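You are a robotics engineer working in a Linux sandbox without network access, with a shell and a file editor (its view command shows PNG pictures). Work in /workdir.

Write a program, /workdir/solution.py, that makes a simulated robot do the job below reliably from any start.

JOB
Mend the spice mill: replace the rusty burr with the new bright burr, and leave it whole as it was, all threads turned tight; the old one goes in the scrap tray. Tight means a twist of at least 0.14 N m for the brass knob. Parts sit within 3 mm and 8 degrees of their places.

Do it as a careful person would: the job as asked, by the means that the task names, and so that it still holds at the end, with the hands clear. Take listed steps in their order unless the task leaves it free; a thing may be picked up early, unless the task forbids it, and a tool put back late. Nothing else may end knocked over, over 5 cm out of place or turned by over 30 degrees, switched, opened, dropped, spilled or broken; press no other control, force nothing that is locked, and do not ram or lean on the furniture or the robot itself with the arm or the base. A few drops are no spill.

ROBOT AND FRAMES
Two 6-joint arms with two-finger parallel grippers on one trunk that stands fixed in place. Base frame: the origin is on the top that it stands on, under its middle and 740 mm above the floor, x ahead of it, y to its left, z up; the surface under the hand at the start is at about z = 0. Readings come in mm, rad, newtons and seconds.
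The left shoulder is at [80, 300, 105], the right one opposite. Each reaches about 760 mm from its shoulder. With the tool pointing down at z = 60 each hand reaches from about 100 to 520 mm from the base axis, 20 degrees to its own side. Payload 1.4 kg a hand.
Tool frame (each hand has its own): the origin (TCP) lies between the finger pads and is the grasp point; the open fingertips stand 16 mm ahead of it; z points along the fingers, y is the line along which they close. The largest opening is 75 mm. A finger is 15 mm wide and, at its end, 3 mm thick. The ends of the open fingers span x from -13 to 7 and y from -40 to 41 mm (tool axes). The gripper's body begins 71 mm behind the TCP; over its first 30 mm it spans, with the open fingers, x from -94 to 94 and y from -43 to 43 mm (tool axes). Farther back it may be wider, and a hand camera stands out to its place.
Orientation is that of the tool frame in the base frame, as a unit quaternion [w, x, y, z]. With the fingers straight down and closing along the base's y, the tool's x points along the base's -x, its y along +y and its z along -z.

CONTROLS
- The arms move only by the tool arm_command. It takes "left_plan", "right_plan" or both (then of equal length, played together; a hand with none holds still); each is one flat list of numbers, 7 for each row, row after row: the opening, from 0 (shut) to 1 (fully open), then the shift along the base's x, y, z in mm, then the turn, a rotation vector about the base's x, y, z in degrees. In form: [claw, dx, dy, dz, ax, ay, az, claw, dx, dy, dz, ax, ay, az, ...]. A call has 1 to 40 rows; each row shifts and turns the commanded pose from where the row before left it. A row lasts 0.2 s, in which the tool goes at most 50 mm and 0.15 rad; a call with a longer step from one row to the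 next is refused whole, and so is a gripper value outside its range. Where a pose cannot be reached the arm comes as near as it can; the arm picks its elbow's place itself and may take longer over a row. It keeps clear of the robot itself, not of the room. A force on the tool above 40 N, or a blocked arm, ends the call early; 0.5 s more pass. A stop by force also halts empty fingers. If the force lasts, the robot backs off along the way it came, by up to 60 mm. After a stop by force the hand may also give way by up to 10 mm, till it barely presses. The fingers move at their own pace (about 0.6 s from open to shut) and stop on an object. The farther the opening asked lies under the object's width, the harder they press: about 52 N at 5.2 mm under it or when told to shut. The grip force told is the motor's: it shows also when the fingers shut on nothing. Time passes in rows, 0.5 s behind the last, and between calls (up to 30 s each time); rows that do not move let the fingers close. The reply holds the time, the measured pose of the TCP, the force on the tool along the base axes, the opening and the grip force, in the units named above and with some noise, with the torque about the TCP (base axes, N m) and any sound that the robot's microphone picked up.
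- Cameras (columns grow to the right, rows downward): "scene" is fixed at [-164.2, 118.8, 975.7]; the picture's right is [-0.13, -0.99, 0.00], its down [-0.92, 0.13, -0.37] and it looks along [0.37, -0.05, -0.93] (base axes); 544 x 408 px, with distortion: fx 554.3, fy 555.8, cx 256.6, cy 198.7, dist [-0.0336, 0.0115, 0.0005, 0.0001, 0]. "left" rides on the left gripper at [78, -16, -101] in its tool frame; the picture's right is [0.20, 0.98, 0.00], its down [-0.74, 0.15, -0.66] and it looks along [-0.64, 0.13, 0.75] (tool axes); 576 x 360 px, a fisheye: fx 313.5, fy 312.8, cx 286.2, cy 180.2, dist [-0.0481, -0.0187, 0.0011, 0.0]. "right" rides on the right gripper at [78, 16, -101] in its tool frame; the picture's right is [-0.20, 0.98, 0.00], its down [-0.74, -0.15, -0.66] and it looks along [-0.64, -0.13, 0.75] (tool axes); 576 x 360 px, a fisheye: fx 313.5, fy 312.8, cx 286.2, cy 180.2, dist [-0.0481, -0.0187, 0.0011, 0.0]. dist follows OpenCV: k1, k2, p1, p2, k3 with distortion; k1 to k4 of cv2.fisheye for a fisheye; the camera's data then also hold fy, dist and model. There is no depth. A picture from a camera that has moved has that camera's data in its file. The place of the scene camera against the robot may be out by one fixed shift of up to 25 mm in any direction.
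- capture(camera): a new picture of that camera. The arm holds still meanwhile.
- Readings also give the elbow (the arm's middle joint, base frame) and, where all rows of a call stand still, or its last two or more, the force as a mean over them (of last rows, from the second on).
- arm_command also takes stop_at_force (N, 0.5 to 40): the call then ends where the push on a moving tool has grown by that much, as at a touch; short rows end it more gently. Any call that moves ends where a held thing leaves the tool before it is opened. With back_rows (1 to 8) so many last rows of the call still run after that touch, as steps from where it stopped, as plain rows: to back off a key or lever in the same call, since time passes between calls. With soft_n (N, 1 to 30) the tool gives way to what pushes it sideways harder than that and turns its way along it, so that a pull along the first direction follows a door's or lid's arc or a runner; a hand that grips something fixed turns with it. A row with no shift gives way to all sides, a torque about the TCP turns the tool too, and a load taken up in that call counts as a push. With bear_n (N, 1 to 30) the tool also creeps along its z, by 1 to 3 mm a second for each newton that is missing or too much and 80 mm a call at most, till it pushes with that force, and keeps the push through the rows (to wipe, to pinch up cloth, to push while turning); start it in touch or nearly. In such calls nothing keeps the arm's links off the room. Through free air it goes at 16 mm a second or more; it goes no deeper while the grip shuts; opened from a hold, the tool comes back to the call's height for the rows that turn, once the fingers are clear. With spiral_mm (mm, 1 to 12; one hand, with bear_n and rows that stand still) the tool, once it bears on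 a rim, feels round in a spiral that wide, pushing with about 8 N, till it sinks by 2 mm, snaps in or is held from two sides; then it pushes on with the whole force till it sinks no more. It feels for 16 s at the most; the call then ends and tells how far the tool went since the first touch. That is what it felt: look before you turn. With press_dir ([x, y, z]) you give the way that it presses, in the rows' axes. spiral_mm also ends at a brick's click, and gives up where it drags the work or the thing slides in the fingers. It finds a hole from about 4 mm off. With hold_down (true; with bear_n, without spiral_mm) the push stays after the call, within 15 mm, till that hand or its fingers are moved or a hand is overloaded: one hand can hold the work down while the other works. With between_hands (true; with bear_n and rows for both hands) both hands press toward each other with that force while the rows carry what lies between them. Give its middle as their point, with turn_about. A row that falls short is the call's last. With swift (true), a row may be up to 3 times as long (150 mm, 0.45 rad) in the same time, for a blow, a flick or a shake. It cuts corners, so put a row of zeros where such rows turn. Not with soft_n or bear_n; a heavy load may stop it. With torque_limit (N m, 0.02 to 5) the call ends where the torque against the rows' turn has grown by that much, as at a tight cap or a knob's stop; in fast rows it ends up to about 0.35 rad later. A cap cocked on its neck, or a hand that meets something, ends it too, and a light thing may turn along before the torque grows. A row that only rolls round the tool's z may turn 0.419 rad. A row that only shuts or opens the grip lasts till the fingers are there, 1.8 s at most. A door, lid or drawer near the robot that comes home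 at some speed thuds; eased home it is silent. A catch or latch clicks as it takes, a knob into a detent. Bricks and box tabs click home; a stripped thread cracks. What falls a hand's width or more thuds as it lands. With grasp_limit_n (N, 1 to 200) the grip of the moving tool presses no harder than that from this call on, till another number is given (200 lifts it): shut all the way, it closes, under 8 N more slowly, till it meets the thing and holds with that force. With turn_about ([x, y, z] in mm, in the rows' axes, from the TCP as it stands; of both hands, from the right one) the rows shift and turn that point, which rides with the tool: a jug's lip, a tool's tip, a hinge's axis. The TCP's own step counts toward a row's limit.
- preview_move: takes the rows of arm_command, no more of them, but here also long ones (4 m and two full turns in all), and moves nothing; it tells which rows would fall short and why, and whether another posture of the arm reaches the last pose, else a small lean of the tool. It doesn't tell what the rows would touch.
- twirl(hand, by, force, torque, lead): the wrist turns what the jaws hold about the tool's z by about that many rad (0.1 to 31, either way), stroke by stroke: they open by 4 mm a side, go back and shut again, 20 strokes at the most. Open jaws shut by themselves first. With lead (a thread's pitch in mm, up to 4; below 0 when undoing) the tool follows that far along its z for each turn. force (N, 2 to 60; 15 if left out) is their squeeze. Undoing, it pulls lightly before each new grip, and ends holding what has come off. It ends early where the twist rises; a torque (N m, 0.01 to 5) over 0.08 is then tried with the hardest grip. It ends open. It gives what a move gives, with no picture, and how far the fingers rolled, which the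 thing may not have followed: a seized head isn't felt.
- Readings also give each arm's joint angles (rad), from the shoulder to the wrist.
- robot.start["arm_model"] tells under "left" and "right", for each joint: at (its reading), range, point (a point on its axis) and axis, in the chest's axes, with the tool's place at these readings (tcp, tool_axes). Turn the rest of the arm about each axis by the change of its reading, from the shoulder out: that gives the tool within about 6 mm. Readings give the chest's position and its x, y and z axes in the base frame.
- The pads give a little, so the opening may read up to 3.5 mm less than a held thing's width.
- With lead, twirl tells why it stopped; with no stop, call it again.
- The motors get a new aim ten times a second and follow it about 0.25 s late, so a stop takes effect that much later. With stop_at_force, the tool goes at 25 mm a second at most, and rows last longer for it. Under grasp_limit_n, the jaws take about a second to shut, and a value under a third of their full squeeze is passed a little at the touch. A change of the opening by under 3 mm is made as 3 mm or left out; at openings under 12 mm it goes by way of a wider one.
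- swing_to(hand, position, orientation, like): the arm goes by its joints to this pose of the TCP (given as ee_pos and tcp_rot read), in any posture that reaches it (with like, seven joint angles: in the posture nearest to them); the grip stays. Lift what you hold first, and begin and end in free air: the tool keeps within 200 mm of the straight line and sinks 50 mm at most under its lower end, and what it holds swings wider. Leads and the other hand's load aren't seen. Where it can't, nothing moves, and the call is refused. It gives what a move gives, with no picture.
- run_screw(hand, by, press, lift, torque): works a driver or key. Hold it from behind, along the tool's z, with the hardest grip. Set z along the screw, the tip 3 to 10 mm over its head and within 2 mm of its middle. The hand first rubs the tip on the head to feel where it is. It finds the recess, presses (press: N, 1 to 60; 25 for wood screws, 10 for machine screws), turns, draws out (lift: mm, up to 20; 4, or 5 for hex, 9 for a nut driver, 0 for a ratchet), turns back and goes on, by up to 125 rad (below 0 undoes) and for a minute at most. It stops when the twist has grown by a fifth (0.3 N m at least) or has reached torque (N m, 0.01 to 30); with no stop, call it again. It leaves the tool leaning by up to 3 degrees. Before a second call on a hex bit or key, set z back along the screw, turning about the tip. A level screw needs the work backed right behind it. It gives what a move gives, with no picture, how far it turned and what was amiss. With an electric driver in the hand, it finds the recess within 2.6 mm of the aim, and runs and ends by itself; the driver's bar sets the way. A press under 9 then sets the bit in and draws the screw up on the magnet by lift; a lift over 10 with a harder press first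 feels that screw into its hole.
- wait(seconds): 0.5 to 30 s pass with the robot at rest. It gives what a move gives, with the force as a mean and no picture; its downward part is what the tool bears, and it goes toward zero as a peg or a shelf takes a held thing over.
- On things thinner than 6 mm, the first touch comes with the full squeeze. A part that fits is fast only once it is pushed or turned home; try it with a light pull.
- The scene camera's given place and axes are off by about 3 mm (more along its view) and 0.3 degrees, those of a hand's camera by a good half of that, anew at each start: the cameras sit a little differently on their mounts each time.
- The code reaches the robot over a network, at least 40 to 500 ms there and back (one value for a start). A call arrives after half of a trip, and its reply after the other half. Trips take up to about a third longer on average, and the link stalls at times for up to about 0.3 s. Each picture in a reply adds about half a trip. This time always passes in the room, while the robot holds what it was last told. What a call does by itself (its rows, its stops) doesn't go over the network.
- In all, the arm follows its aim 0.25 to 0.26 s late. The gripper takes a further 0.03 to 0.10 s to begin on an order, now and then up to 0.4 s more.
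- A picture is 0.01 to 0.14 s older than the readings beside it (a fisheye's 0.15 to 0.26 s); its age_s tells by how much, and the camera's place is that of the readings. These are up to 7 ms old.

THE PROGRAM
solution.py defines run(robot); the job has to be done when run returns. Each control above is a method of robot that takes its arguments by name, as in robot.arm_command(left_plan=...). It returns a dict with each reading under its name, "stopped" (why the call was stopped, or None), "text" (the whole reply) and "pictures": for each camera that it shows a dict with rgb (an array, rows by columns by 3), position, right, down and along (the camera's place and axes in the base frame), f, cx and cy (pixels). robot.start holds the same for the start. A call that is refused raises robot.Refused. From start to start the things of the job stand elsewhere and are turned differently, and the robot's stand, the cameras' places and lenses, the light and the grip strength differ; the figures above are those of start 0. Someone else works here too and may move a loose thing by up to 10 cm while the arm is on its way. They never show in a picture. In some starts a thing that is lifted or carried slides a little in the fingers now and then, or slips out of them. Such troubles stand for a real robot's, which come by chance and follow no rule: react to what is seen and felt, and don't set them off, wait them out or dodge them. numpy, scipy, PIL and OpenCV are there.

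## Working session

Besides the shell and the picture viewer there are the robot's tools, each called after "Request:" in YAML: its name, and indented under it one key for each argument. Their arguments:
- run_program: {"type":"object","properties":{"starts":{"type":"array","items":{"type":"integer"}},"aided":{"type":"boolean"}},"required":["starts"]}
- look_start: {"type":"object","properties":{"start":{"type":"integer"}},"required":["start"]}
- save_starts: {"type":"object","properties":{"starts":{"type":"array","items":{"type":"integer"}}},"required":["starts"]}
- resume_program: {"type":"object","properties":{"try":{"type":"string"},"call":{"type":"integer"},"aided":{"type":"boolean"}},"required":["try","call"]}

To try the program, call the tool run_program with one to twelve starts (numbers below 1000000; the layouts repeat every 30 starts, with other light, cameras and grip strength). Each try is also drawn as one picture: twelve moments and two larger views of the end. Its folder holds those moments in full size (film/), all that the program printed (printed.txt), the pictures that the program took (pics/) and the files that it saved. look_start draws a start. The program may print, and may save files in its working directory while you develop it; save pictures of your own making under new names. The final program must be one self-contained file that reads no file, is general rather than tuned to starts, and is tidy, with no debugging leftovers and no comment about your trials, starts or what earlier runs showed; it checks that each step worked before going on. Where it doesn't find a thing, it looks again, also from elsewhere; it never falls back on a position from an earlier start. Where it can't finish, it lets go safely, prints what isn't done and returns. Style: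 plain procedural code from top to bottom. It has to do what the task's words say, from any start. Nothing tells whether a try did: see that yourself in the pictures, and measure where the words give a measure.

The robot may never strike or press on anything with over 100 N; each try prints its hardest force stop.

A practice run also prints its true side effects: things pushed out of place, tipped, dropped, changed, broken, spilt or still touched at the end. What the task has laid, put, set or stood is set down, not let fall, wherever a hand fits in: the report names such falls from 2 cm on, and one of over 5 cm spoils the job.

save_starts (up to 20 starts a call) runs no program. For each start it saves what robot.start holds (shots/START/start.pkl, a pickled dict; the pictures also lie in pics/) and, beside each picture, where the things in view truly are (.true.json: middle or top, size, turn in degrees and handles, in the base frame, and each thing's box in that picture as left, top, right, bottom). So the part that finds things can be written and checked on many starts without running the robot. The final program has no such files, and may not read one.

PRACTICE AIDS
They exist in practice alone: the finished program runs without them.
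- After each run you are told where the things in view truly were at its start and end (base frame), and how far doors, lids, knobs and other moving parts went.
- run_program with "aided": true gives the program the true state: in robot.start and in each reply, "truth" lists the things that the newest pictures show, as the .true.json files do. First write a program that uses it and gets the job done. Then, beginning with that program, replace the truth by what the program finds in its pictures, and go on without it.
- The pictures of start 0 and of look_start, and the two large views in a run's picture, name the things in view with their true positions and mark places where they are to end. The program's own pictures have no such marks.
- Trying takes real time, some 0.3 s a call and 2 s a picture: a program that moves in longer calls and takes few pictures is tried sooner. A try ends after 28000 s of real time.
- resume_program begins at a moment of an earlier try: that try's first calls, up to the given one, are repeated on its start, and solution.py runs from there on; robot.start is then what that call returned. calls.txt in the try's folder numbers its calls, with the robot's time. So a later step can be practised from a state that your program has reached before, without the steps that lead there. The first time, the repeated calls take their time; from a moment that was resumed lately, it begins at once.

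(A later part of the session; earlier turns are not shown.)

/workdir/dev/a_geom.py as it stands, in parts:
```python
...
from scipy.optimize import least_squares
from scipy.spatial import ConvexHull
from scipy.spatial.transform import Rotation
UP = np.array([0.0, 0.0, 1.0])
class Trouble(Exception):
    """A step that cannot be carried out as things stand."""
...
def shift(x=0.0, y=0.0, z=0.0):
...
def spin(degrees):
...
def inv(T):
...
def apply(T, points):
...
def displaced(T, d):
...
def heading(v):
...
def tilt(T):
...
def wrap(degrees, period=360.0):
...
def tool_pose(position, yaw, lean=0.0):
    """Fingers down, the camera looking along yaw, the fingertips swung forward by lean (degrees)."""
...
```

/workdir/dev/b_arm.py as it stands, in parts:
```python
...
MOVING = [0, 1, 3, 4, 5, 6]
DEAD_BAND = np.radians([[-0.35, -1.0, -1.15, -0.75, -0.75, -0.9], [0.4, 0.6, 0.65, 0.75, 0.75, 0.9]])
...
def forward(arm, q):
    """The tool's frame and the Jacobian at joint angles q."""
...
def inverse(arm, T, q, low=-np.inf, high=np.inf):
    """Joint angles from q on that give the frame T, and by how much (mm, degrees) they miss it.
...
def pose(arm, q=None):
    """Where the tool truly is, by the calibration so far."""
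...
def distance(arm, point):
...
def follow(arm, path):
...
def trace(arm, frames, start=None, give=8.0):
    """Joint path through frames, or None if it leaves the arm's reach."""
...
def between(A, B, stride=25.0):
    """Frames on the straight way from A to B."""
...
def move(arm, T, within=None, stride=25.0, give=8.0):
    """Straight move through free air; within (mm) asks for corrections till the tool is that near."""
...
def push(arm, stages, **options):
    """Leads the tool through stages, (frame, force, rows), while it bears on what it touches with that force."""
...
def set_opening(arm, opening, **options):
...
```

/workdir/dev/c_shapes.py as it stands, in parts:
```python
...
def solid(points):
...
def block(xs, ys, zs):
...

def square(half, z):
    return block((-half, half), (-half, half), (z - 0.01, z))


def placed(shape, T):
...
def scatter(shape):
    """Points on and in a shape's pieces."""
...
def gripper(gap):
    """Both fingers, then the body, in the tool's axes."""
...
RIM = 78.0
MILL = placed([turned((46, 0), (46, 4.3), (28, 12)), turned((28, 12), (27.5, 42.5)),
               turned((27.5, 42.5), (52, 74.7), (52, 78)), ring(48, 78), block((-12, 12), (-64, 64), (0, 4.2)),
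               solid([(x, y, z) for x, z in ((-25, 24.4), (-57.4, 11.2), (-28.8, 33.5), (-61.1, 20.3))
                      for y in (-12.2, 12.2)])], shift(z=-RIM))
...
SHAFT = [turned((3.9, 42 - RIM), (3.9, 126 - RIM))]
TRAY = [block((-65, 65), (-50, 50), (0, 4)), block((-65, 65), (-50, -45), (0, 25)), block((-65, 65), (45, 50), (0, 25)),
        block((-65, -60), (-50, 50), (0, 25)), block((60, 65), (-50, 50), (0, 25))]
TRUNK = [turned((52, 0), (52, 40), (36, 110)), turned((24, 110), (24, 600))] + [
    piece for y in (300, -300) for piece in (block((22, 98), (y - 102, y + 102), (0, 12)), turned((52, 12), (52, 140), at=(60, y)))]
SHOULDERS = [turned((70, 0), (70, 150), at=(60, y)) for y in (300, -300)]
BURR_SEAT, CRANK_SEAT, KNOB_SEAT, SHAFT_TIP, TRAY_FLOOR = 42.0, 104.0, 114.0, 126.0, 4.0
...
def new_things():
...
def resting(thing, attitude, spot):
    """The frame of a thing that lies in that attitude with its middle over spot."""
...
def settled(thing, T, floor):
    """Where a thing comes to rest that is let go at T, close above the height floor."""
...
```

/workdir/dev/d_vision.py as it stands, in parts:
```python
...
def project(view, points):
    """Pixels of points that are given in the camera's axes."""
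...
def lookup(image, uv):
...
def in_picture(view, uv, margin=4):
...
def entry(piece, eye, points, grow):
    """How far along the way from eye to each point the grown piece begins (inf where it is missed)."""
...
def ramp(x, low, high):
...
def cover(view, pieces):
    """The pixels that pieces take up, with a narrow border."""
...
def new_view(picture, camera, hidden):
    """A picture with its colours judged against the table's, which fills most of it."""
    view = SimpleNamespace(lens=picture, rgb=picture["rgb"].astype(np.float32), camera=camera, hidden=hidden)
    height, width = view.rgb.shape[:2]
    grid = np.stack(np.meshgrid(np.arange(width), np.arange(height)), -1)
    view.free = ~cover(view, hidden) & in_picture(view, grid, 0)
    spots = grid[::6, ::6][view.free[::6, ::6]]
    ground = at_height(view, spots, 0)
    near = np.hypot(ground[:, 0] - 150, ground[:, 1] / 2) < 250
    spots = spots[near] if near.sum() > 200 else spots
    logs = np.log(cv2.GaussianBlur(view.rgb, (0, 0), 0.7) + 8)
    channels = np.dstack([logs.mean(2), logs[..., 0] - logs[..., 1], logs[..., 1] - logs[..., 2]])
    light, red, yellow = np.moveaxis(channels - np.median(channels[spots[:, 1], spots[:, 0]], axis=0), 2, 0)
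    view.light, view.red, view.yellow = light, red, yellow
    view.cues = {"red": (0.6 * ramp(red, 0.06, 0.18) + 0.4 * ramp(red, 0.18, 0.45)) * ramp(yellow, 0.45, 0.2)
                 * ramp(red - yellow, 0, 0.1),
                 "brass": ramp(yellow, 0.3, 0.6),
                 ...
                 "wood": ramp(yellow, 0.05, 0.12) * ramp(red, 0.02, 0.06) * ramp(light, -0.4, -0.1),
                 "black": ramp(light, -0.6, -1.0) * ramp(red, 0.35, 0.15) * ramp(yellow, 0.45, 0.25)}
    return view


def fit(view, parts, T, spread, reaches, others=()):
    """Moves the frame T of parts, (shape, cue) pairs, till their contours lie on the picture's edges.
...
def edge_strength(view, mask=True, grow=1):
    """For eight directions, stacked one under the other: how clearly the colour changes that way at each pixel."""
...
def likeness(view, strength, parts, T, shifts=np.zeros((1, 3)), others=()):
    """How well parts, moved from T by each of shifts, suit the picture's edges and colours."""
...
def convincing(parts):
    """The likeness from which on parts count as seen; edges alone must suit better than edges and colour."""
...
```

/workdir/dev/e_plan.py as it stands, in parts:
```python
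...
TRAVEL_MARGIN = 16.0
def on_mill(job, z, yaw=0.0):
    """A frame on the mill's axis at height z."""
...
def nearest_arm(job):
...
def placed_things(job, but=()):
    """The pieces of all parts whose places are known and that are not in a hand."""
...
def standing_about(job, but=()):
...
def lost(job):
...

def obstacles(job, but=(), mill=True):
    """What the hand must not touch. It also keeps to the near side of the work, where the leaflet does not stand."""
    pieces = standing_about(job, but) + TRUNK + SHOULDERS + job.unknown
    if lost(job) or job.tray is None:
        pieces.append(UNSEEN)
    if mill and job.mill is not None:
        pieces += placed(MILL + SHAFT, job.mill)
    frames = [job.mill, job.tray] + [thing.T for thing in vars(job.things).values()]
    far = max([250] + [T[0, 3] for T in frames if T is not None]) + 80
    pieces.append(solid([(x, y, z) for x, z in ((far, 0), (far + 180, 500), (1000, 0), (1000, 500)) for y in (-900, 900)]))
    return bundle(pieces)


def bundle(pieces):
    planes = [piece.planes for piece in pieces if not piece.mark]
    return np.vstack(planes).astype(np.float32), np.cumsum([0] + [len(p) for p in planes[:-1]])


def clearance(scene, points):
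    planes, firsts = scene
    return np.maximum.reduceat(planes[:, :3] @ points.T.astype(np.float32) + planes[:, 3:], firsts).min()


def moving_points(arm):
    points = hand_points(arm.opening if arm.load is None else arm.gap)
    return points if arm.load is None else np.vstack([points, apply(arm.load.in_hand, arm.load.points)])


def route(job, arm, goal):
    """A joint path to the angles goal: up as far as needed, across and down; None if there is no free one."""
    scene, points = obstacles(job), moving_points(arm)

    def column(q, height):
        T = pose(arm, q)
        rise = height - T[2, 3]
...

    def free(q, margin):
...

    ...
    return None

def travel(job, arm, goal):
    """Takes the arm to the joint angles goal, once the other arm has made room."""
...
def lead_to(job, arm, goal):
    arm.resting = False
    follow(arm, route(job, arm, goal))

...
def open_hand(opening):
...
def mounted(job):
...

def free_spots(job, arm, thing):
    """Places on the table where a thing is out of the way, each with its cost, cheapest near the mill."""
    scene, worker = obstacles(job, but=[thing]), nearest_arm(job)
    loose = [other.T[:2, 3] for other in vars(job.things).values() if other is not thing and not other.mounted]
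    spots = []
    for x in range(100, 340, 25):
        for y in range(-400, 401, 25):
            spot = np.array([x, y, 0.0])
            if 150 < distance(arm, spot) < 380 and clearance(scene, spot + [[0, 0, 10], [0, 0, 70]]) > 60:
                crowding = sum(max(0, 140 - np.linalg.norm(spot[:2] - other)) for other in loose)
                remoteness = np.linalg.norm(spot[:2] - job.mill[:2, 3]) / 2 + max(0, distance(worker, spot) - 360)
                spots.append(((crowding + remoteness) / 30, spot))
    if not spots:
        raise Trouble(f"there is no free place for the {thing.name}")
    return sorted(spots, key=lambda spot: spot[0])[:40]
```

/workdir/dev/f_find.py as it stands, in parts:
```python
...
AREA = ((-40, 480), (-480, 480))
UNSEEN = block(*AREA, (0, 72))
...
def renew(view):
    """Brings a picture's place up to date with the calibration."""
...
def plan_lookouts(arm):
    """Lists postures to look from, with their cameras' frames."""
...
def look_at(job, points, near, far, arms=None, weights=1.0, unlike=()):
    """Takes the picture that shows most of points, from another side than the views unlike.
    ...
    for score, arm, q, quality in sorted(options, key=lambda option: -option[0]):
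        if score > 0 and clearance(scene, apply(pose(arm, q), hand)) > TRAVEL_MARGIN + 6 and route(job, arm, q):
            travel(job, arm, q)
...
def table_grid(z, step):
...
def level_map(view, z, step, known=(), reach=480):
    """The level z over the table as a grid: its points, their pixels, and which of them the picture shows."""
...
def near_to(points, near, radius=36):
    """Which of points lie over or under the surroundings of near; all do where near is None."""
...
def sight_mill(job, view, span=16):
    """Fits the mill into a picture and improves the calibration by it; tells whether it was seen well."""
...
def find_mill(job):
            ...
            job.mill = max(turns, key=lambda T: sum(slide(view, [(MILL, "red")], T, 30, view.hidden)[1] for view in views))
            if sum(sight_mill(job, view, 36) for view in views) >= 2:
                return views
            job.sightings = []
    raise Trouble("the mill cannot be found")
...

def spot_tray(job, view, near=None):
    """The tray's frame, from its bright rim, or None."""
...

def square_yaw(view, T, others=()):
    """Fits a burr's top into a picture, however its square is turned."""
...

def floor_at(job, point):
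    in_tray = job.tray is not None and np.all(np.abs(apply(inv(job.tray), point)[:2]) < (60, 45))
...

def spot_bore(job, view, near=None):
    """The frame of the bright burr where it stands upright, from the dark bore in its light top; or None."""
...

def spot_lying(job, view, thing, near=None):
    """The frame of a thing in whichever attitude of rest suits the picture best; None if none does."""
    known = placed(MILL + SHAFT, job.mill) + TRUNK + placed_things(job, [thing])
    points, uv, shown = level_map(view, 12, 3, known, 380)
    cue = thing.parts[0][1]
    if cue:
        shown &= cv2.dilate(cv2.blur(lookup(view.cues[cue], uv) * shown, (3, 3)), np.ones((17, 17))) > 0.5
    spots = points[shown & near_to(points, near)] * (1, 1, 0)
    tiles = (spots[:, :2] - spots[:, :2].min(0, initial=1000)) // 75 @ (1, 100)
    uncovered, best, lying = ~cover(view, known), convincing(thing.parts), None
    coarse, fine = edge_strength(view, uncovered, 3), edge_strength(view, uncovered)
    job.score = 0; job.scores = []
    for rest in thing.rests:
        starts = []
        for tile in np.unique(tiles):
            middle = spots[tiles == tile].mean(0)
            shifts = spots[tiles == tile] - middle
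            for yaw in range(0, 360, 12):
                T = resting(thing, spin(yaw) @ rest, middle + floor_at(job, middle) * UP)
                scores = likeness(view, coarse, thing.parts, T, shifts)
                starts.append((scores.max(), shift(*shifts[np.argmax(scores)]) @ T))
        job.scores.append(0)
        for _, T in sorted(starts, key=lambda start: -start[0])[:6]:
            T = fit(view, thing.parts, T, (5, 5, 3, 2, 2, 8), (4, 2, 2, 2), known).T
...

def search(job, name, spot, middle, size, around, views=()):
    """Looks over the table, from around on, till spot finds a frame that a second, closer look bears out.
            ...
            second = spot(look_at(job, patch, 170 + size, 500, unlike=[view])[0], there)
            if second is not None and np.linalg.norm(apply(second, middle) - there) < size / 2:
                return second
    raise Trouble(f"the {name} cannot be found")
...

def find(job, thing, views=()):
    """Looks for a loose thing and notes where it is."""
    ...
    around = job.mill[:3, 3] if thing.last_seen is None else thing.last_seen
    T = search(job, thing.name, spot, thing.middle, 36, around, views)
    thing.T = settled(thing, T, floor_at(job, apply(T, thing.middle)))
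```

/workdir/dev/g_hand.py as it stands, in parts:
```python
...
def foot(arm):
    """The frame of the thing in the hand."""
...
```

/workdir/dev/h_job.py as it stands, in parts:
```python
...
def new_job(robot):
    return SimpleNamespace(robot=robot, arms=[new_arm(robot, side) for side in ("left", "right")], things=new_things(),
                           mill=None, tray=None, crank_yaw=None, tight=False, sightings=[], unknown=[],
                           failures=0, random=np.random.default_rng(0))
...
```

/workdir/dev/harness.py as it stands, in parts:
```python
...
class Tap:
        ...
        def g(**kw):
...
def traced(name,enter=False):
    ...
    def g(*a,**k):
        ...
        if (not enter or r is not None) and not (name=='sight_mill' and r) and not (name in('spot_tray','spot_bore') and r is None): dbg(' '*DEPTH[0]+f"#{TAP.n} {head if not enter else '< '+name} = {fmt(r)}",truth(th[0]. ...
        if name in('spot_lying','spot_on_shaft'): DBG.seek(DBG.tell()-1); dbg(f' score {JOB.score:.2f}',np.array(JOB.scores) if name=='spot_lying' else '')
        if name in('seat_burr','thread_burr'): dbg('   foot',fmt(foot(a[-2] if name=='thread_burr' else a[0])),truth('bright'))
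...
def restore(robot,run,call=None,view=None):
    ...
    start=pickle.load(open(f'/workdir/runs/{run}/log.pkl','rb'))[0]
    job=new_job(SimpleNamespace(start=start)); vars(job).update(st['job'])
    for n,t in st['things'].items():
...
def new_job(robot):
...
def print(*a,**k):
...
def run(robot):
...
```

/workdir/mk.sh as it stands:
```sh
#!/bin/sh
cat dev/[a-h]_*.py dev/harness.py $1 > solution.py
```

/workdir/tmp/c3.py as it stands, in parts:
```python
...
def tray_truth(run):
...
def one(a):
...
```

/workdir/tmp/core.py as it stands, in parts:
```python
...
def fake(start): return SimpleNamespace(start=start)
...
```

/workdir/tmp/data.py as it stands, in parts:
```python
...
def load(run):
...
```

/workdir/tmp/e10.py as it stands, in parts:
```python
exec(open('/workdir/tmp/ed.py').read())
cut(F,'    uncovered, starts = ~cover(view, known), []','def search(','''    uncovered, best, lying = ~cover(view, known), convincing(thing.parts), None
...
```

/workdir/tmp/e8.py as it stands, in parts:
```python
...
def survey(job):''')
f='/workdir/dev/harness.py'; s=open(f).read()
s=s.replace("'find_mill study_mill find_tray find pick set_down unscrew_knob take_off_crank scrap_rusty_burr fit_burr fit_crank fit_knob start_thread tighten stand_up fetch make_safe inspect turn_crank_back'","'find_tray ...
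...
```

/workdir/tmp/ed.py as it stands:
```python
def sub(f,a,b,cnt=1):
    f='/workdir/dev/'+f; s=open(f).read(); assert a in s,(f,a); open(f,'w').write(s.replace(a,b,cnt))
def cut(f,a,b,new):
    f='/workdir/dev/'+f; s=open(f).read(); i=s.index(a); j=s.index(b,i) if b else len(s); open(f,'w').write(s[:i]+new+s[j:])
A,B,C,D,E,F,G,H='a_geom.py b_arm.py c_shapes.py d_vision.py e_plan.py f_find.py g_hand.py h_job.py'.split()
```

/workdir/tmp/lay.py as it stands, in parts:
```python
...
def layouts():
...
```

```bash
cd /workdir; cat > tmp/e11.py <<'EOF'
exec(open('/workdir/tmp/ed.py').read())
sub(C,'''def square(half, z):
    return block((-half, half), (-half, half), (z - 0.01, z))
''','''def square(half, z, longer=0):
    return block((-half - longer, half + longer), (-half, half), (z - 0.01, z))
''')
cut(C,'TRAY = [','TRUNK = ','''TRAY = [square(46, 4.1, 15), square(49, 25, 15), block((-65, 65), (-50, -45), (0, 25)), block((-65, 65), (45, 50), (0, 25)),
        block((-65, -60), (-50, 50), (0, 25)), block((60, 65), (-50, 50), (0, 25))]
''')
sub(D,'''                 "black":''','''                 "tin": ramp(red, -0.02, -0.05) * ramp(yellow, 0.04, 0.0) * ramp(light, -1.0, -0.7),
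                 "black":''')
cut(F,'def spot_tray(','def square_yaw','''def match(view, parts, frames, spots, known):
    """How well parts suit the picture in the best of frames, moved to the best of spots; and their frame there."""
    uncovered = ~cover(view, known)
    coarse, fine = edge_strength(view, uncovered, 3), edge_strength(view, uncovered)
    tiles, starts, best = (spots[:, :2] - spots[:, :2].min(0, initial=1000)) // 75 @ (1, 100), [], (0.0, None)
    for tile in np.unique(tiles):
        middle = spots[tiles == tile].mean(0)
        shifts = spots[tiles == tile] - middle
        for T in frames:
            scores = likeness(view, coarse, parts, shift(*middle) @ T, shifts)
            starts.append((scores.max(), shift(*middle + shifts[np.argmax(scores)]) @ T))
    for _, T in sorted(starts, key=lambda start: -start[0])[:6]:
        T = fit(view, parts, T, (5, 5, 3, 2, 2, 8), (4, 2, 2, 2), known).T
        best = max(best, (likeness(view, fine, parts, T, others=known + view.hidden)[0], T), key=lambda one: one[0])
    return best


def spot_tray(job, view, near=None):
    """The tray's frame, or None. Unlike the leaflet, which is as pale, it has the table all round it."""
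    known = placed(MILL, job.mill) + TRUNK + [piece for thing in mounted(job) for piece in placed(thing.shape, thing.T)]
    points, uv, shown = level_map(view, 0, 4, known)
    tin = lookup(view.cues["tin"], uv) * shown
    inner, middle, outer = (cv2.boxFilter(tin, -1, (size, size), normalize=False) for size in (21, 41, 53))
    spots = points[(inner > 110) & (outer - middle < 0.5 * inner) & near_to(points, near, 70)]
    frames = [spin(yaw) for yaw in range(0, 180, 6)]
    score, T = match(view, [(TRAY[:1], "tin"), (TRAY[1:], None)], frames, spots, known)
    job.score = score
    return shift(*T[:2, 3]) @ spin(heading(T[:3, 0])) if score > 0.5 else None


''')
cut(F,'def floor_at(','def spot_bore','''def floor_at(job, points):
    if job.tray is None:
        return 0.0
    return TRAY_FLOOR * np.all(np.abs(apply(inv(job.tray), points)[..., :2]) < (60, 45), axis=-1)


''')
cut(F,'def spot_lying(','def search(','''def spot_lying(job, view, thing, near=None):
    """The frame of a thing in whichever attitude of rest suits the picture best, the noted one in doubt; or None."""
    known = placed(MILL + SHAFT, job.mill) + TRUNK + placed_things(job, [thing])
    points, uv, shown = level_map(view, 12, 3, known, 380)
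    cue = thing.parts[0][1]
    if cue:
        shown &= cv2.dilate(cv2.blur(lookup(view.cues[cue], uv) * shown, (3, 3)), np.ones((17, 17))) > 0.5
    spots = points[shown & near_to(points, near)]
    spots[:, 2] = floor_at(job, spots)
    best, lying = convincing(thing.parts), None
    job.score = 0; job.scores = []
    for rest in thing.rests:
        frames = [resting(thing, spin(yaw) @ rest, np.zeros(3)) for yaw in range(0, 360, 12)]
        score, T = match(view, thing.parts, frames, spots, known)
        job.score = max(job.score, score); job.scores.append(round(score, 2))
        if score > convincing(thing.parts) and thing.T is not None and (rest[2, :3] @ thing.T[2, :3] > 0.9):
            score += 0.1
        if score > best:
            best, lying = score, T
    return lying


''')
sub(F,'''            if second is not None and np.linalg.norm(apply(second, middle) - there) < size / 2:
''','''            if second is not None and np.linalg.norm(apply(second, middle) - there) < 0.7 * size:
''')
# planning
cut(E,'def obstacles(','def moving_points','''def obstacles(job, but=(), mill=True):
    """What the hand must not touch. It also keeps to the near side of the work, where the leaflet does not stand."""
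    pieces = standing_about(job, but) + TRUNK + SHOULDERS + job.unknown
    if lost(job) or job.tray is None:
        pieces.append(UNSEEN)
    if mill and job.mill is not None:
        pieces += placed(MILL + SHAFT, job.mill)
    slope = ((job.far, 0), (job.far + 180, 500), (1000, 0), (1000, 500))
    return bundle(pieces + [solid([(x, y, z) for x, z in slope for y in (-900, 900)])])


def make_room(job, T):
    """The hands may go somewhat beyond whatever has been found."""
    job.far = max(job.far, T[0, 3] + 80)


def bundle(pieces):
    planes = [piece.planes for piece in pieces if not piece.mark]
    return np.vstack(planes).astype(np.float32), np.cumsum([0] + [len(p) for p in planes[:-1]])


def clearances(scene, points):
    """How far points stay from each piece of the scene."""
    planes, firsts = scene
    return np.maximum.reduceat(planes[:, :3] @ points.T.astype(np.float32) + planes[:, 3:], firsts).min(1)


def clearance(scene, points):
    return clearances(scene, points).min()


''')
cut(E,'def route(','def travel(','''def route(job, arm, goal, detours=0):
    """A joint path to the angles goal: up as far as needed, across and down; None if there is no free one.

    With detours, so many other postures are tried on the way, and the ends of the path may lie in narrow places.
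    """
    scene, points = obstacles(job), moving_points(arm)

    def column(q, height):
        T = pose(arm, q)
        rise = height - T[2, 3]
        return [q] + ((trace(arm, between(T, shift(z=rise) @ T), q, give=60) or []) if rise > 5 else [])

    def gaps(q):
        moved = apply(pose(arm, q), points)
        return np.r_[clearances(scene, moved), moved[:, 2].min()]

    def across(stops, margins):
        path = [q for a, b in zip(stops, stops[1:]) for q in np.linspace(a, b, int(np.abs(b - a).max() / 0.09) + 2)[1:]]
        return path if all(np.all(gaps(q) > margins) for q in path[::3] + path[1::3] + path[2::3]) else None

    for height in (0, 80, 120, 160, 195, 230, 270):
        up, down = column(arm.q, height), column(goal, height)[::-1]
        path = across([up[-1], down[0]], np.full(1, TRAVEL_MARGIN)) if gaps(up[-1]).min() > TRAVEL_MARGIN else None
        if path:
            return up[1:] + path + down
    for height in (195, 160, 230) if detours else ():
        up, down = column(arm.q, height), column(goal, height)[::-1]
        margins = np.min([gaps(up[-1]) - 1, gaps(down[0]) - 1], axis=0).clip(-12, TRAVEL_MARGIN)
        stops = sorted(arm.lookouts, key=lambda q: np.linalg.norm(q - up[-1]) + np.linalg.norm(q - down[0]))
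        for stop in [up[-1]] + stops[:8 * detours:8]:
            path = across([up[-1], stop, down[0]], margins)
            if path:
                return up[1:] + path + down
    return None


''')
sub(E,"follow(arm, route(job, arm, goal))","follow(arm, route(job, arm, goal, 100))")
cut(E,'def free_spots(',None,'''def free_spots(job, arm, thing):
    """Places on the table where a thing is out of the way, each with its cost, cheapest near the mill."""
    scene, worker = obstacles(job, but=[thing]), nearest_arm(job)
    loose = [other.T[:2, 3] for other in vars(job.things).values()
             if other is not thing and other.T is not None and not other.mounted]
    spots = []
    for spot in table_grid(0, 25).reshape(-1, 3):
        room = clearance(scene, spot + [[0, 0, 10], [0, 0, 70]]) if 140 < distance(arm, spot) < 420 and spot[0] > 50 else 0
        if room > 35:
            crowding = sum(max(0, 140 - np.linalg.norm(spot[:2] - other)) for other in loose) + 3 * max(0, 70 - room)
            remoteness = np.linalg.norm(spot[:2] - job.mill[:2, 3]) / 2 + 2 * max(0, distance(worker, spot) - 360)
            spots.append(((crowding + remoteness) / 30, spot))
    if not spots:
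        raise Trouble(f"there is no free place for the {thing.name}")
    return sorted(spots, key=lambda spot: spot[0])[:60]


''')
sub(F,'''            if second is not None and np.linalg.norm(apply(second, middle) - there) < 0.7 * size:
''','''            if second is not None and np.linalg.norm(apply(second, middle) - there) < 0.7 * size:
                make_room(job, second)
''')
sub(F,'''            if sum(sight_mill(job, view, 36) for view in views) >= 2:
''','''            if sum(sight_mill(job, view, 36) for view in views) >= 2:
                make_room(job, job.mill)
''')
sub(F,"if score > 0 and clearance(scene, apply(pose(arm, q), hand)) > TRAVEL_MARGIN + 6 and route(job, arm, q):","if score > 0 and clearance(scene, apply(pose(arm, q), hand)) > TRAVEL_MARGIN + 6 and route(job, arm, q, 10):")
sub(H,"mill=None, tray=None, crank_yaw=None,","mill=None, tray=None, far=330.0, crank_yaw=None,")
sub('harness.py',"job=new_job(SimpleNamespace(start=start)); vars(job).update(st['job'])","job=new_job(SimpleNamespace(start=start)); vars(job).update(st['job']); job.random=np.random.default_rng(0)")
sub('harness.py',"if name in('spot_lying','spot_on_shaft'):","if name in('spot_lying','spot_on_shaft') or name=='spot_tray' and r is not None:")
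EOF
python3 tmp/e11.py; cat > tmp/c6.py <<'EOF'
exec(open('/workdir/tmp/c3.py').read().split("jobs=[]")[0])
def spot2(job,view):
    T=_st(job,view); return T,job.score
_st=spot_tray
def spot_tray(*a): return None
if __name__=='__main__':
    R0=pickle.load(open('tmp/c3.pkl','rb')); TT={r:tray_truth(r) for r in {r[0] for r in R0}}
    t0=time.time()
    R=Pool(2).map(one,[(r[0],r[1],TT[r[0]]) for r in R0])
    ok=lambda e: e is not None and e[0]<30 and e[1]<12
    TH=(.5,.55,.6,.65)
    for lo,hi in((0,.3),(.3,.6),(.6,.8),(.8,1.1)):
        S=[r for r in R if lo<=r[2]<hi]
        print(lo,len(S),'new ok',[sum(ok(r[4]) and r[5]>t for r in S) for t in TH],'false',[sum(not ok(r[4]) and r[5]>t for r in S) for t in TH],'far false',[sum(r[4] is not None and r[4][0]>90 and r[5]>t for r in S) for t in TH])
    print(time.time()-t0, [r[:6] for r in R if r[2]>.8 and not ok(r[4])])
EOF
OMP_NUM_THREADS=1 timeout 575 python3 tmp/c6.py
```

```text
0 73 new ok [2, 2, 2, 2] false [6, 5, 2, 1] far false [2, 1, 1, 0]
0.3 58 new ok [42, 41, 38, 37] false [5, 5, 5, 4] far false [0, 0, 0, 0]
0.6 55 new ok [51, 49, 48, 46] false [1, 0, 0, 0] far false [0, 0, 0, 0]
0.8 95 new ok [95, 94, 93, 93] false [0, 0, 0, 0] far false [0, 0, 0, 0]
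111.22868251800537 []
```

```bash
cd /workdir; cat > tmp/e12.py <<'EOF'
exec(open('/workdir/tmp/ed.py').read())
sub(A,"from scipy.spatial import ConvexHull","from scipy.spatial import ConvexHull, KDTree")
cut(F,'def search(','def find(job','''def alike(points, A, B):
    """Whether a shape takes up about the same room at A as at B."""
    a, b = apply(A, points), apply(B, points)
    offset = b.mean(0) - a.mean(0)
    return np.linalg.norm(offset) < 30 and KDTree(a + offset).query(b)[0].max() < 16


def search(job, name, spot, points, around, views=()):
    """Looks over the table, from around on, till spot finds a frame for points that a second, closer look bears out."""
    cells = table_grid(30, 30).reshape(-1, 3)
    weights = 1 / (1 + (np.linalg.norm(cells[:, :2] - around[:2], axis=1) / 110) ** 4)
    size, views, tried = np.ptp(points, axis=0).max() / 2 + 5, list(views), []
    for _ in range(20 + len(views)):
        if views:
            view = views.pop()
            renew(view)
        else:
            view, quality = look_at(job, cells, 300, 450, weights=weights, unlike=tried[-2:])
            weights = weights * (1 - 0.85 * np.minimum(1.5 * quality, 1))
            tried.append(view)
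        first, seen_from = spot(view, None), [view]
        while first is not None and len(seen_from) < 4:
            there = apply(first, points).mean(0) * (1, 1, 0)
            patch = there + [(x, y, z) for x in (-size, 0, size) for y in (-size, 0, size) for z in (10, 45)]
            seen_from.append(look_at(job, patch, 170 + size, 500, unlike=seen_from)[0])
            second = spot(seen_from[-1], there)
            if second is not None and alike(points, first, second):
                make_room(job, second)
                return second
            first = second
    raise Trouble(f"the {name} cannot be found")


def find_tray(job, views=()):
    around = (job.mill if job.tray is None else job.tray)[:3, 3]
    job.tray = search(job, "scrap tray", lambda view, near: spot_tray(job, view, near), scatter(TRAY), around, views)


''')
sub(F,"T = search(job, thing.name, spot, thing.middle, 36, around, views)","T = search(job, thing.name, spot, thing.points, around, views)")
EOF
python3 tmp/e12.py; ls shots | tr '\n' ' '; ls shots/0 shots/0/pics; cat tmp/lay.py | head -20; python3 - <<'EOF'
import json,glob
t=json.load(open(glob.glob('/workdir/shots/0/pics/*scene*.true.json')[0])); print(json.dumps(t)[:1500])
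EOF
```

```text
0 1 10 11 12 13 14 15 16 17 19 2 20 21 22 23 24 25 26 27 28 29 3 30 31 32 33 34 35 36 37 38 4 48 5 6 7 8 9 shots/0:
pics
start.pkl

shots/0/pics:
000_left.json
000_left.png
000_left.true.json
000_right.json
000_right.png
000_right.true.json
000_scene.json
000_scene.png
000_scene.true.json
import pickle,json,glob,numpy as np,cv2
def layouts():
    out={}
    for d in sorted(glob.glob('/workdir/shots/*'),key=lambda d:int(d.split('/')[-1])):
        s=int(d.split('/')[-1]); L=out.setdefault(s%30,{})
        for f in glob.glob(d+'/pics/*.true.json'):
            j=json.load(open(f)); j=j if isinstance(j,list) else j.get('things',j)
            for t in j:
                if 'centre' in t: L[t['name']]=t
    return out
if __name__=='__main__':
    L=layouts(); ims=[]
    for k in range(30):
        l=L[k]; im=np.full((300,300,3),255,np.uint8); P=lambda x,y:(int(150-y*.36),int(280-x*.36))
        for n,c in (('mill leaflet',(150,150,150)),('scrap tray',(200,100,0))):
            if n in l:
                t=l[n]; a=np.radians(t['yaw']); R=np.array([[np.cos(a),-np.sin(a)],[np.sin(a),np.cos(a)]]); pts=np.array([[1,1],[1,-1],[-1,-1],[-1,1]])*np.array(t['size'][:2])/2@R.T+t['centre'][:2]
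                cv2.polylines(im,[np.array([P(*p) for p in pts])],True,c,2)
        for n,c,r in (('rusty burr',(0,0,200),52),('brass knob',(0,0,200),52),('bright burr',(0,150,0),18)):
            if n in l: cv2.circle(im,P(*l[n]['centre'][:2]),int(r*.36),c,-1)
{"time_s": 0.0, "things": [{"name": "bright burr", "centre": [243.0, 201.0, 36.0], "size": [36.0, 36.0, 72.0], "yaw": -22.0, "tilt": 0, "foot_top_z": [0.0, 72.0], "box": [172, 178, 191, 206]}, {"name": "mill crank", "centre": [135.0, 45.0, 123.0], "size": [96.0, 28.0, 41.0], "yaw": -90.0, "tilt": 4, "foot_top_z": [99.0, 147.0], "box": [243, 206, 304, 234]}, {"name": "brass knob", "centre": [135.0, 80.0, 124.0], "size": [30.0, 30.0, 20.0], "yaw": -90.0, "tilt": 0, "foot_top_z": [114.0, 134.0], "box": [243, 211, 262, 231]}, {"name": "rusty burr", "centre": [135.0, 80.0, 78.0], "size": [36.0, 36.0, 72.0], "yaw": -90.0, "tilt": 0, "foot_top_z": [42.0, 114.0], "box": [243, 231, 263, 246]}, {"name": "scrap tray", "top": [158.0, -58.0, 4.0], "size": [120.0, 90.0], "yaw": 78.0}, {"name": "mill leaflet", "centre": [435.0, 152.0, 133.0], "size": [420.0, 193.0, 265.0], "yaw": -86.0, "tilt": 0, "foot_top_z": [0.0, 265.0], "box": [92, -20, 312, 165]}, {"name": "scrap tray", "centre": [158.0, -58.0, 13.0], "size": [130.0, 100.0, 25.0], "yaw": 78.0, "tilt": 0, "foot_top_z": [0.0, 25.0], "box": [289, 190, 363, 250]}]}
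```

```bash
cd /workdir; cat > tmp/fake.py <<'EOF'
# kinematic stand-in for testing the planning: fake.py first last drop_rate
import sys,glob,pickle,time,traceback,os
sys.path.insert(0,'/workdir/tmp'); import lay
exec(''.join(open(f).read() for f in sorted(glob.glob('/workdir/dev/[a-h]_*.py'))))
from multiprocessing import Pool
L=lay.layouts(); W=SimpleNamespace()
class Robot:
    class Refused(Exception): pass
    def __init__(s,start): s.start=start; s.r=dict(start)
    def arm_command(s,**kw):
        side='left' if 'left_plan' in kw else 'right'; arm=W.job.arms[side=='right']; aim,q=arm.aim,arm.q; W.calls+=1
        text=''; rows=np.reshape(kw[side+'_plan'],(-1,7)); stopped=None
        for k,row in enumerate(rows):
            aim=displaced(aim,np.r_[row[1:4],np.radians(row[4:])])
            want=inverse(arm,aim,q,*arm.limits.T)[0]; q=q+(want-q)-np.clip(want-q,*DEAD_BAND); W.rows+=1
            if W.free and k%2==0:
                pts=apply(pose(arm,q),open_hand(50)[::3]); pcs=W.fixed+[p for n,T in W.T.items() if not(arm.load and arm.load.name==n) for p in placed(W.things[n].shape,T)]
                c=clearances(bundle(pcs),pts); 
                if c.min()<W.minc[0]: W.minc=(round(float(c.min()),1),int(np.argmin(c)),W.calls)
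            if arm.load and not arm.load.mounted and W.rng.random()<W.rate*(np.abs(row[1:]).sum()>3) and W.drops<3:
                drop(arm.load,pose(arm,q)[:3,3]); text='left the tool'; stopped='slip'; break
        T=forward(arm,q)[0]; x,y,z,w=Rotation.from_matrix(T[:3,:3]).as_quat(); j=np.zeros(7); j[MOVING]=q
        gap=row[0]*75
        if gap<1: gap=W.width
        elif arm.load: gap=arm.load.width
        s.r.update({side+'_tcp_rot':[w,x,y,z],side+'_ee_pos':T[:3,3],side+'_joint angles':j,side+'_finger_gap':gap,'text':text,'stopped':stopped}); return dict(s.r)
def drop(th,p):
    pcs=bundle(W.fixed+TRUNK+[q for n,T in W.T.items() if n!=th.name for q in placed(W.things[n].shape,T)])
    while 1:
        spot=np.r_[p[:2]+W.rng.normal(0,55,2),0]; spot[2]=floor_at(W.job,spot)
        T=resting(th,spin(W.rng.uniform(0,360))@th.rests[W.rng.integers(len(th.rests))],spot)
        if clearance(pcs,apply(T,th.points))>1 and spot[0]>20: break
    W.T[th.name]=T; W.drops+=1; say('DROP',th.name,T[:3,3].round(),round(tilt(T)))
def say(*a): W.log.append(' '.join(map(str,a)))
print=say
def look(arm):
    W.calls+=1; W.pics+=1
    return SimpleNamespace(arm=arm,q=arm.q,tool=pose(arm),camera=pose(arm)@arm.mount)
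def renew(v): pass
def wake(arm):
    base=arm.points[0]; move(arm, tool_pose((base[0] + 190, base[1], 160), 0, 5), give=20); move(arm, tool_pose((base[0] + 170, base[1], 175), -40 * np.sign(base[1]), 8), give=20)
    arm.open_view=new_view(W.start['pictures'][arm.side],pose(arm)@arm.mount,placed(gripper(75),pose(arm))); plan_lookouts(arm)
def sees(view,p):
    seen=apply(inv(view.camera),p); uv=project(view.arm.open_view,seen)
    return in_picture(view.arm.open_view,uv) and lookup(view.arm.open_view.free.astype(np.float32),uv[None,None])[0,0]>.5 and seen[2]>.4*np.linalg.norm(seen) and np.linalg.norm(seen)<400 and min(entry(pc,view.camera[:3,3],p[None],0)[0] for pc in placed(MILL[:3],W.mill))>1
def spot_lying(job,view,th,near=None):
    T=W.T[th.name]; m=apply(T,th.middle)
    return T if sees(view,m) and near_to(m,near) and m[2]<60 else None
def spot_bore(job,view,near=None): return spot_lying(job,view,job.things.bright,near) if tilt(W.T['bright burr'])<10 else None
def spot_tray(job,view,near=None): return W.tray if sees(view,W.tray[:3,3]) else None
def spot_on_shaft(job,th,views):
    T=W.T[th.name]; return T if np.linalg.norm(T[:2,3]-W.mill[:2,3])<6 and T[2,3]>30 else None
def spot_in_mill(*a): return None
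def sight_mill(*a): return True
def sight_knob(*a): pass
def in_hand_look(*a): pass
def tighten(job,arm): W.T['knob']=on_mill(job,KNOB_SEAT); set_opening(arm,44); return True
def find_mill(job):
    job.unknown=[block(*AREA,(0,140))]; v=[look_at(job,table_grid(50,40).reshape(-1,3),500,800,[a])[0] for a in job.arms]; job.mill=W.mill; make_room(job,job.mill); return v
def comes_up(arm):
    if arm.load: W.T['knob']=on_mill(W.job,121); return False
    if W.job.things.knob.T[2,3]<119: return False
    push(arm,[(shift(z=14)@pose(arm),0*UP,4)]); return True
_close=close_on
def close_on(arm,th,width,force=200): W.width=width; _close(arm,th,width,force)
def lower(arm,T): move(arm,T@inv(arm.load.in_hand),within=1,give=12); return 0
_let=let_go
def let_go(arm):
    th=arm.load; T=foot(arm)
    W.T[th.name]=on_mill(W.job,th.seat,heading(T[:3,0])) if th.mounted else settled(th,T,floor_at(W.job,apply(T,th.middle))); _let(arm)
_lead=lead_to
def lead_to(*a):
    W.free=True
    try: _lead(*a)
    finally: W.free=False
_take=take
def take(job,th,g): W.takes+=1; W.trace.append(f'take {th.name} {g.arm.side} {g.G[:3,3].round()} l{g.lean} t{tilt(th.T):.0f}'); return _take(job,th,g)
_new=new_job
def new_job(robot): W.job=_new(robot); return W.job
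def trial(a):
    k,rate=a; l=L[k%30]; rng=np.random.default_rng(k); start=pickle.load(open(f'/workdir/shots/{k%30 if k%30!=18 else 48}/start.pkl','rb'))
    jit=lambda s: np.r_[rng.normal(0,s,2),0]*(k>=30)
    m=np.r_[(l.get('rusty burr') or l['brass knob'])['centre'][:2],0]+jit(2); th={t.name:t for t in vars(new_things()).values()}
    lf=l['mill leaflet']; LT=shift(*lf['centre'][:2])@spin(wrap(lf['yaw']+90,180))
    vars(W).update(start=start,rng=rng,rate=rate,drops=0,calls=0,rows=0,pics=0,takes=0,log=[],trace=[],free=False,minc=(99,0,0),width=0,things=th,mill=shift(*m+RIM*UP),
        tray=shift(*np.r_[l['scrap tray']['centre'][:2],0]+jit(6))@spin(l['scrap tray']['yaw']),
        T={'knob':shift(*m+114*UP),'crank':shift(*m+104*UP)@spin(-90),'rusty burr':shift(*m+42*UP)@spin(-90),'bright burr':shift(*np.r_[l['bright burr']['centre'][:2],0]+jit(8))})
    W.fixed=placed([solid([(x,y,z) for x,z in((-96,0),(96,0),(96,265)) for y in(-210,210)])],LT)+placed(MILL+SHAFT,W.mill)+placed(TRAY,W.tray)
    t0=time.time()
    try: run(Robot(start))
    except Exception: say(traceback.format_exc()[-700:])
    return k,W.log,f'calls {W.calls} rows {W.rows} pics {W.pics} takes {W.takes} minc {W.minc} cpu {time.time()-t0:.0f}',W.trace
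if __name__=='__main__':
    import builtins,itertools
    a,b,rate=int(sys.argv[1]),int(sys.argv[2]),float(sys.argv[3]); good=0
    for k,log,s,tr in Pool(2).imap(trial,[(k,rate) for k in range(a,b+1)]):
        ok=log[-1]=='The mill is mended.'; good+=ok; log=[f'{x} x{len(list(g))}' for x,g in itertools.groupby(x for x in log if 'slipped' not in x and 'mended' not in x)]
        if not ok or os.environ.get('V') or any(not x.startswith('DROP') for x in log) or float(s.split('(')[1].split(',')[0])<3: builtins.print(k,s,' | '.join(log)[:600],flush=True)
        if os.environ.get('V')=='2': builtins.print('\n'.join(tr))
    builtins.print('good',good,'of',b+1-a)
EOF
OMP_NUM_THREADS=1 V=1 timeout 575 python3 tmp/fake.py 0 3 0
```

```text
0 calls 252 rows 2647 pics 39 takes 5 minc (13.3, 18, 101) cpu 15 
1 calls 260 rows 2654 pics 43 takes 5 minc (9.3, 6, 146) cpu 16 
2 calls 258 rows 2772 pics 39 takes 5 minc (15.1, 18, 103) cpu 13 
3 calls 256 rows 2783 pics 39 takes 5 minc (13.7, 21, 120) cpu 14 
good 4 of 4
```

```bash
cd /workdir; OMP_NUM_THREADS=1 timeout 578 python3 tmp/fake.py 4 63 0
```

```text
good 60 of 60
```

```bash
cd /workdir; ./mk.sh; (OMP_NUM_THREADS=1 timeout 3000 python3 tmp/fake.py 100 189 0.012 > tmp/fake1.txt 2>&1 &) ; sleep 1; echo started
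```

```text
started
```

Request:
run_program:
  starts: [0,10,25,3,6,11,12,14]
  aided: true

```text
start 0: the program ran to its end; ended at 1000 s after 380 calls; force stops 0; side effects: none; picture: runs/028_start0/film.png
truly, at the start (base frame, mm): bright burr middle [243.0, 201.0, 36.0], turned -22.0 degrees; mill crank middle [135.0, 45.0, 123.0], turned -90.0 degrees; brass knob middle [135.0, 80.0, 124.0], turned -90.0 degrees; rusty burr middle [135.0, 80.0, 78.0], turned -90.0 degrees; scrap tray top [158.0, -58.0, 4.0], turned 78.0 degrees; mill leaflet middle [435.0, 152.0, 133.0], turned -86.0 degrees; scrap tray middle [158.0, -58.0, 13.0], turned 78.0 degrees
truly, at the end (base frame, mm): bright burr middle [135.0, 80.0, 78.0], turned -89.0 degrees; mill crank middle [136.0, 45.0, 123.0], turned -89.0 degrees; brass knob middle [135.0, 80.0, 124.0], turned -38.0 degrees; rusty burr middle [161.0, -57.0, 40.0], turned -60.0 degrees; scrap tray top [158.0, -58.0, 4.0], turned 78.0 degrees; mill leaflet middle [435.0, 152.0, 133.0], turned -86.0 degrees; scrap tray middle [158.0, -58.0, 13.0], turned 78.0 degrees
The mill is mended.

start 10: the program ran to its end; ended at 906 s after 331 calls; force stops 0; side effects: none; picture: runs/028_start10/film.png
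truly, at the start (base frame, mm): bright burr middle [245.0, 328.0, 36.0], turned -45.0 degrees; mill crank middle [185.0, 95.0, 123.0], turned -90.0 degrees; brass knob middle [185.0, 130.0, 124.0], turned -90.0 degrees; rusty burr middle [185.0, 130.0, 78.0], turned -90.0 degrees; scrap tray top [190.0, -70.0, 4.0], turned -90.0 degrees; mill leaflet middle [515.0, 3.0, 133.0], turned -104.0 degrees; scrap tray middle [190.0, -70.0, 13.0], turned -90.0 degrees
truly, at the end (base frame, mm): bright burr middle [186.0, 130.0, 78.0], turned 179.0 degrees; mill crank middle [185.0, 95.0, 123.0], turned -91.0 degrees; brass knob middle [185.0, 130.0, 124.0], turned -81.0 degrees; rusty burr middle [189.0, -70.0, 40.0], turned -41.0 degrees; scrap tray top [190.0, -70.0, 4.0], turned -90.0 degrees; scrap tray middle [190.0, -70.0, 13.0], turned -90.0 degrees; grooved post middle [210.0, -780.0, 76.0], turned -90.0 degrees; grooved post middle [270.0, -780.0, 76.0], turned -90.0 degrees
The mill is mended.

start 25: the program ran to its end; ended at 2175 s after 705 calls; force stops 0; side effects: none; picture: runs/028_start25/film.png
truly, at the start (base frame, mm): bright burr middle [160.0, 93.0, 36.0], turned -67.0 degrees; mill crank middle [235.0, 45.0, 123.0], turned -90.0 degrees; brass knob middle [235.0, 80.0, 124.0], turned -90.0 degrees; rusty burr middle [235.0, 80.0, 78.0], turned -90.0 degrees; scrap tray top [167.0, -41.0, 4.0], turned 120.0 degrees; mill leaflet middle [539.0, -40.0, 133.0], turned -81.0 degrees; scrap tray middle [167.0, -41.0, 13.0], turned 120.0 degrees
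truly, at the end (base frame, mm): bright burr middle [160.0, 93.0, 36.0], turned -67.0 degrees; mill crank middle [235.0, 45.0, 123.0], turned -90.0 degrees; brass knob middle [235.0, 80.0, 132.0], turned -130.0 degrees; rusty burr middle [235.0, 80.0, 78.0], turned -90.0 degrees; scrap tray top [167.0, -41.0, 4.0], turned 120.0 degrees; scrap tray middle [167.0, -41.0, 13.0], turned 120.0 degrees
unscrew_knob: the knob does not come off
take_off_crank: the knob cannot be found
take_off_crank: the knob cannot be found
take_off_crank: the knob cannot be found
take_off_crank: the knob cannot be found
take_off_crank: the knob cannot be found
take_off_crank: the knob cannot be found
take_off_crank: the knob cannot be found
take_off_crank: the knob cannot be found
Not done: take_off_crank, scrap_rusty_burr, fit_burr, fit_crank, fit_knob, inspect_mill, inspect_tray

start 3: the program ran to its end; ended at 969 s after 365 calls; force stops 0; side effects: none; picture: runs/028_start3/film.png
truly, at the start (base frame, mm): bright burr middle [152.0, 142.0, 36.0], turned -168.0 degrees; mill crank middle [235.0, -5.0, 123.0], turned -90.0 degrees; brass knob middle [235.0, 30.0, 124.0], turned -90.0 degrees; rusty burr middle [235.0, 30.0, 78.0], turned -90.0 degrees; scrap tray top [187.0, -103.0, 4.0], turned 136.0 degrees; mill leaflet middle [492.0, -45.0, 133.0], turned -87.0 degrees; scrap tray middle [187.0, -103.0, 13.0], turned 136.0 degrees
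truly, at the end (base frame, mm): bright burr middle [235.0, 30.0, 78.0], turned -179.0 degrees; mill crank middle [236.0, -5.0, 123.0], turned -90.0 degrees; brass knob middle [235.0, 30.0, 124.0], turned 79.0 degrees; rusty burr middle [192.0, -105.0, 40.0], turned -102.0 degrees; scrap tray top [187.0, -103.0, 4.0], turned 136.0 degrees; scrap tray middle [187.0, -103.0, 13.0], turned 136.0 degrees
unscrew_knob: the fingers did not close on the knob
The mill is mended.

start 6: the program ran to its end; ended at 905 s after 334 calls; force stops 0; side effects: none; picture: runs/028_start6/film.png
truly, at the start (base frame, mm): bright burr middle [215.0, 315.0, 36.0], turned -7.0 degrees; mill crank middle [235.0, 95.0, 123.0], turned -90.0 degrees; brass knob middle [235.0, 130.0, 124.0], turned -90.0 degrees; rusty burr middle [235.0, 130.0, 78.0], turned -90.0 degrees; scrap tray top [240.0, -70.0, 4.0], turned -90.0 degrees; mill leaflet middle [505.0, 256.0, 133.0], turned -91.0 degrees; scrap tray middle [240.0, -70.0, 13.0], turned -90.0 degrees
truly, at the end (base frame, mm): bright burr middle [235.0, 130.0, 78.0], turned -88.0 degrees; mill crank middle [237.0, 95.0, 123.0], turned -88.0 degrees; brass knob middle [235.0, 130.0, 124.0], turned -81.0 degrees; rusty burr middle [238.0, -73.0, 40.0], turned -49.0 degrees; scrap tray top [240.0, -70.0, 4.0], turned -90.0 degrees; mill leaflet middle [505.0, 256.0, 133.0], turned -91.0 degrees; scrap tray middle [240.0, -70.0, 13.0], turned -90.0 degrees; grooved post middle [260.0, -780.0, 76.0], turned -90.0 degrees
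The mill is mended.

start 11: the program ran to its end; ended at 1814 s after 567 calls; force stops 0; side effects: none; picture: runs/028_start11/film.png
truly, at the start (base frame, mm): bright burr middle [110.0, -12.0, 36.0], turned 100.0 degrees; mill crank middle [235.0, -5.0, 123.0], turned -90.0 degrees; brass knob middle [235.0, 30.0, 124.0], turned -90.0 degrees; rusty burr middle [235.0, 30.0, 78.0], turned -90.0 degrees; scrap tray top [240.0, -170.0, 4.0], turned -90.0 degrees; scrap tray middle [240.0, -170.0, 13.0], turned -90.0 degrees; mill leaflet middle [524.0, -91.0, 133.0], turned -95.0 degrees
truly, at the end (base frame, mm): bright burr middle [110.0, -12.0, 36.0], turned 100.0 degrees; mill crank middle [236.0, -6.0, 123.0], turned -89.0 degrees; brass knob middle [228.0, 55.0, 73.0], turned -41.0 degrees; rusty burr middle [235.0, 30.0, 78.0], turned -89.0 degrees; scrap tray top [240.0, -170.0, 4.0], turned -90.0 degrees; scrap tray middle [240.0, -170.0, 13.0], turned -90.0 degrees; mill leaflet middle [524.0, -91.0, 133.0], turned -95.0 degrees
unscrew_knob: the fingers did not close on the knob
unscrew_knob: the knob cannot be found
unscrew_knob: the knob cannot be found
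unscrew_knob: the knob cannot be found
unscrew_knob: the knob cannot be found
unscrew_knob: the knob cannot be found
unscrew_knob: the knob cannot be found
unscrew_knob: the knob cannot be found
Not done: unscrew_knob, take_off_crank, scrap_rusty_burr, fit_burr, fit_crank, fit_knob, inspect_mill, inspect_tray

start 12: the program ran to its end; ended at 1034 s after 383 calls; force stops 0; side effects: none; picture: runs/028_start12/film.png
truly, at the start (base frame, mm): bright burr middle [243.0, 82.0, 36.0], turned 139.0 degrees; mill crank middle [235.0, -105.0, 123.0], turned -90.0 degrees; brass knob middle [235.0, -70.0, 124.0], turned -90.0 degrees; rusty burr middle [235.0, -70.0, 78.0], turned -90.0 degrees; scrap tray top [261.0, -201.0, 4.0], turned 100.0 degrees; scrap tray middle [261.0, -201.0, 13.0], turned 100.0 degrees; mill leaflet middle [603.0, -12.0, 133.0], turned -89.0 degrees
truly, at the end (base frame, mm): bright burr middle [235.0, -70.0, 78.0], turned 89.0 degrees; mill crank middle [235.0, -105.0, 123.0], turned -91.0 degrees; brass knob middle [235.0, -70.0, 124.0], turned -147.0 degrees; rusty burr middle [259.0, -199.0, 40.0], turned 176.0 degrees; scrap tray top [261.0, -201.0, 4.0], turned 100.0 degrees; scrap tray middle [261.0, -201.0, 13.0], turned 100.0 degrees
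fit_knob: the knob slipped out of the fingers
The mill is mended.

start 14: the program ran to its end; ended at 982 s after 378 calls; force stops 0; side effects: none; picture: runs/028_start14/film.png
truly, at the start (base frame, mm): bright burr middle [95.0, 16.0, 36.0], turned 51.0 degrees; mill crank middle [235.0, -5.0, 123.0], turned -90.0 degrees; brass knob middle [235.0, 30.0, 124.0], turned -90.0 degrees; rusty burr middle [235.0, 30.0, 78.0], turned -90.0 degrees; scrap tray top [255.0, -111.0, 4.0], turned -140.0 degrees; mill leaflet middle [548.0, 135.0, 133.0], turned -105.0 degrees; scrap tray middle [255.0, -111.0, 13.0], turned -140.0 degrees
truly, at the end (base frame, mm): bright burr middle [236.0, 30.0, 78.0], turned 87.0 degrees; mill crank middle [234.0, -5.0, 123.0], turned -93.0 degrees; brass knob middle [235.0, 30.0, 124.0], turned 137.0 degrees; rusty burr middle [257.0, -114.0, 40.0], turned -65.0 degrees; scrap tray top [255.0, -111.0, 4.0], turned -140.0 degrees; scrap tray middle [255.0, -111.0, 13.0], turned -140.0 degrees; mill leaflet middle [548.0, 135.0, 133.0], turned -105.0 degrees
The mill is mended.
```

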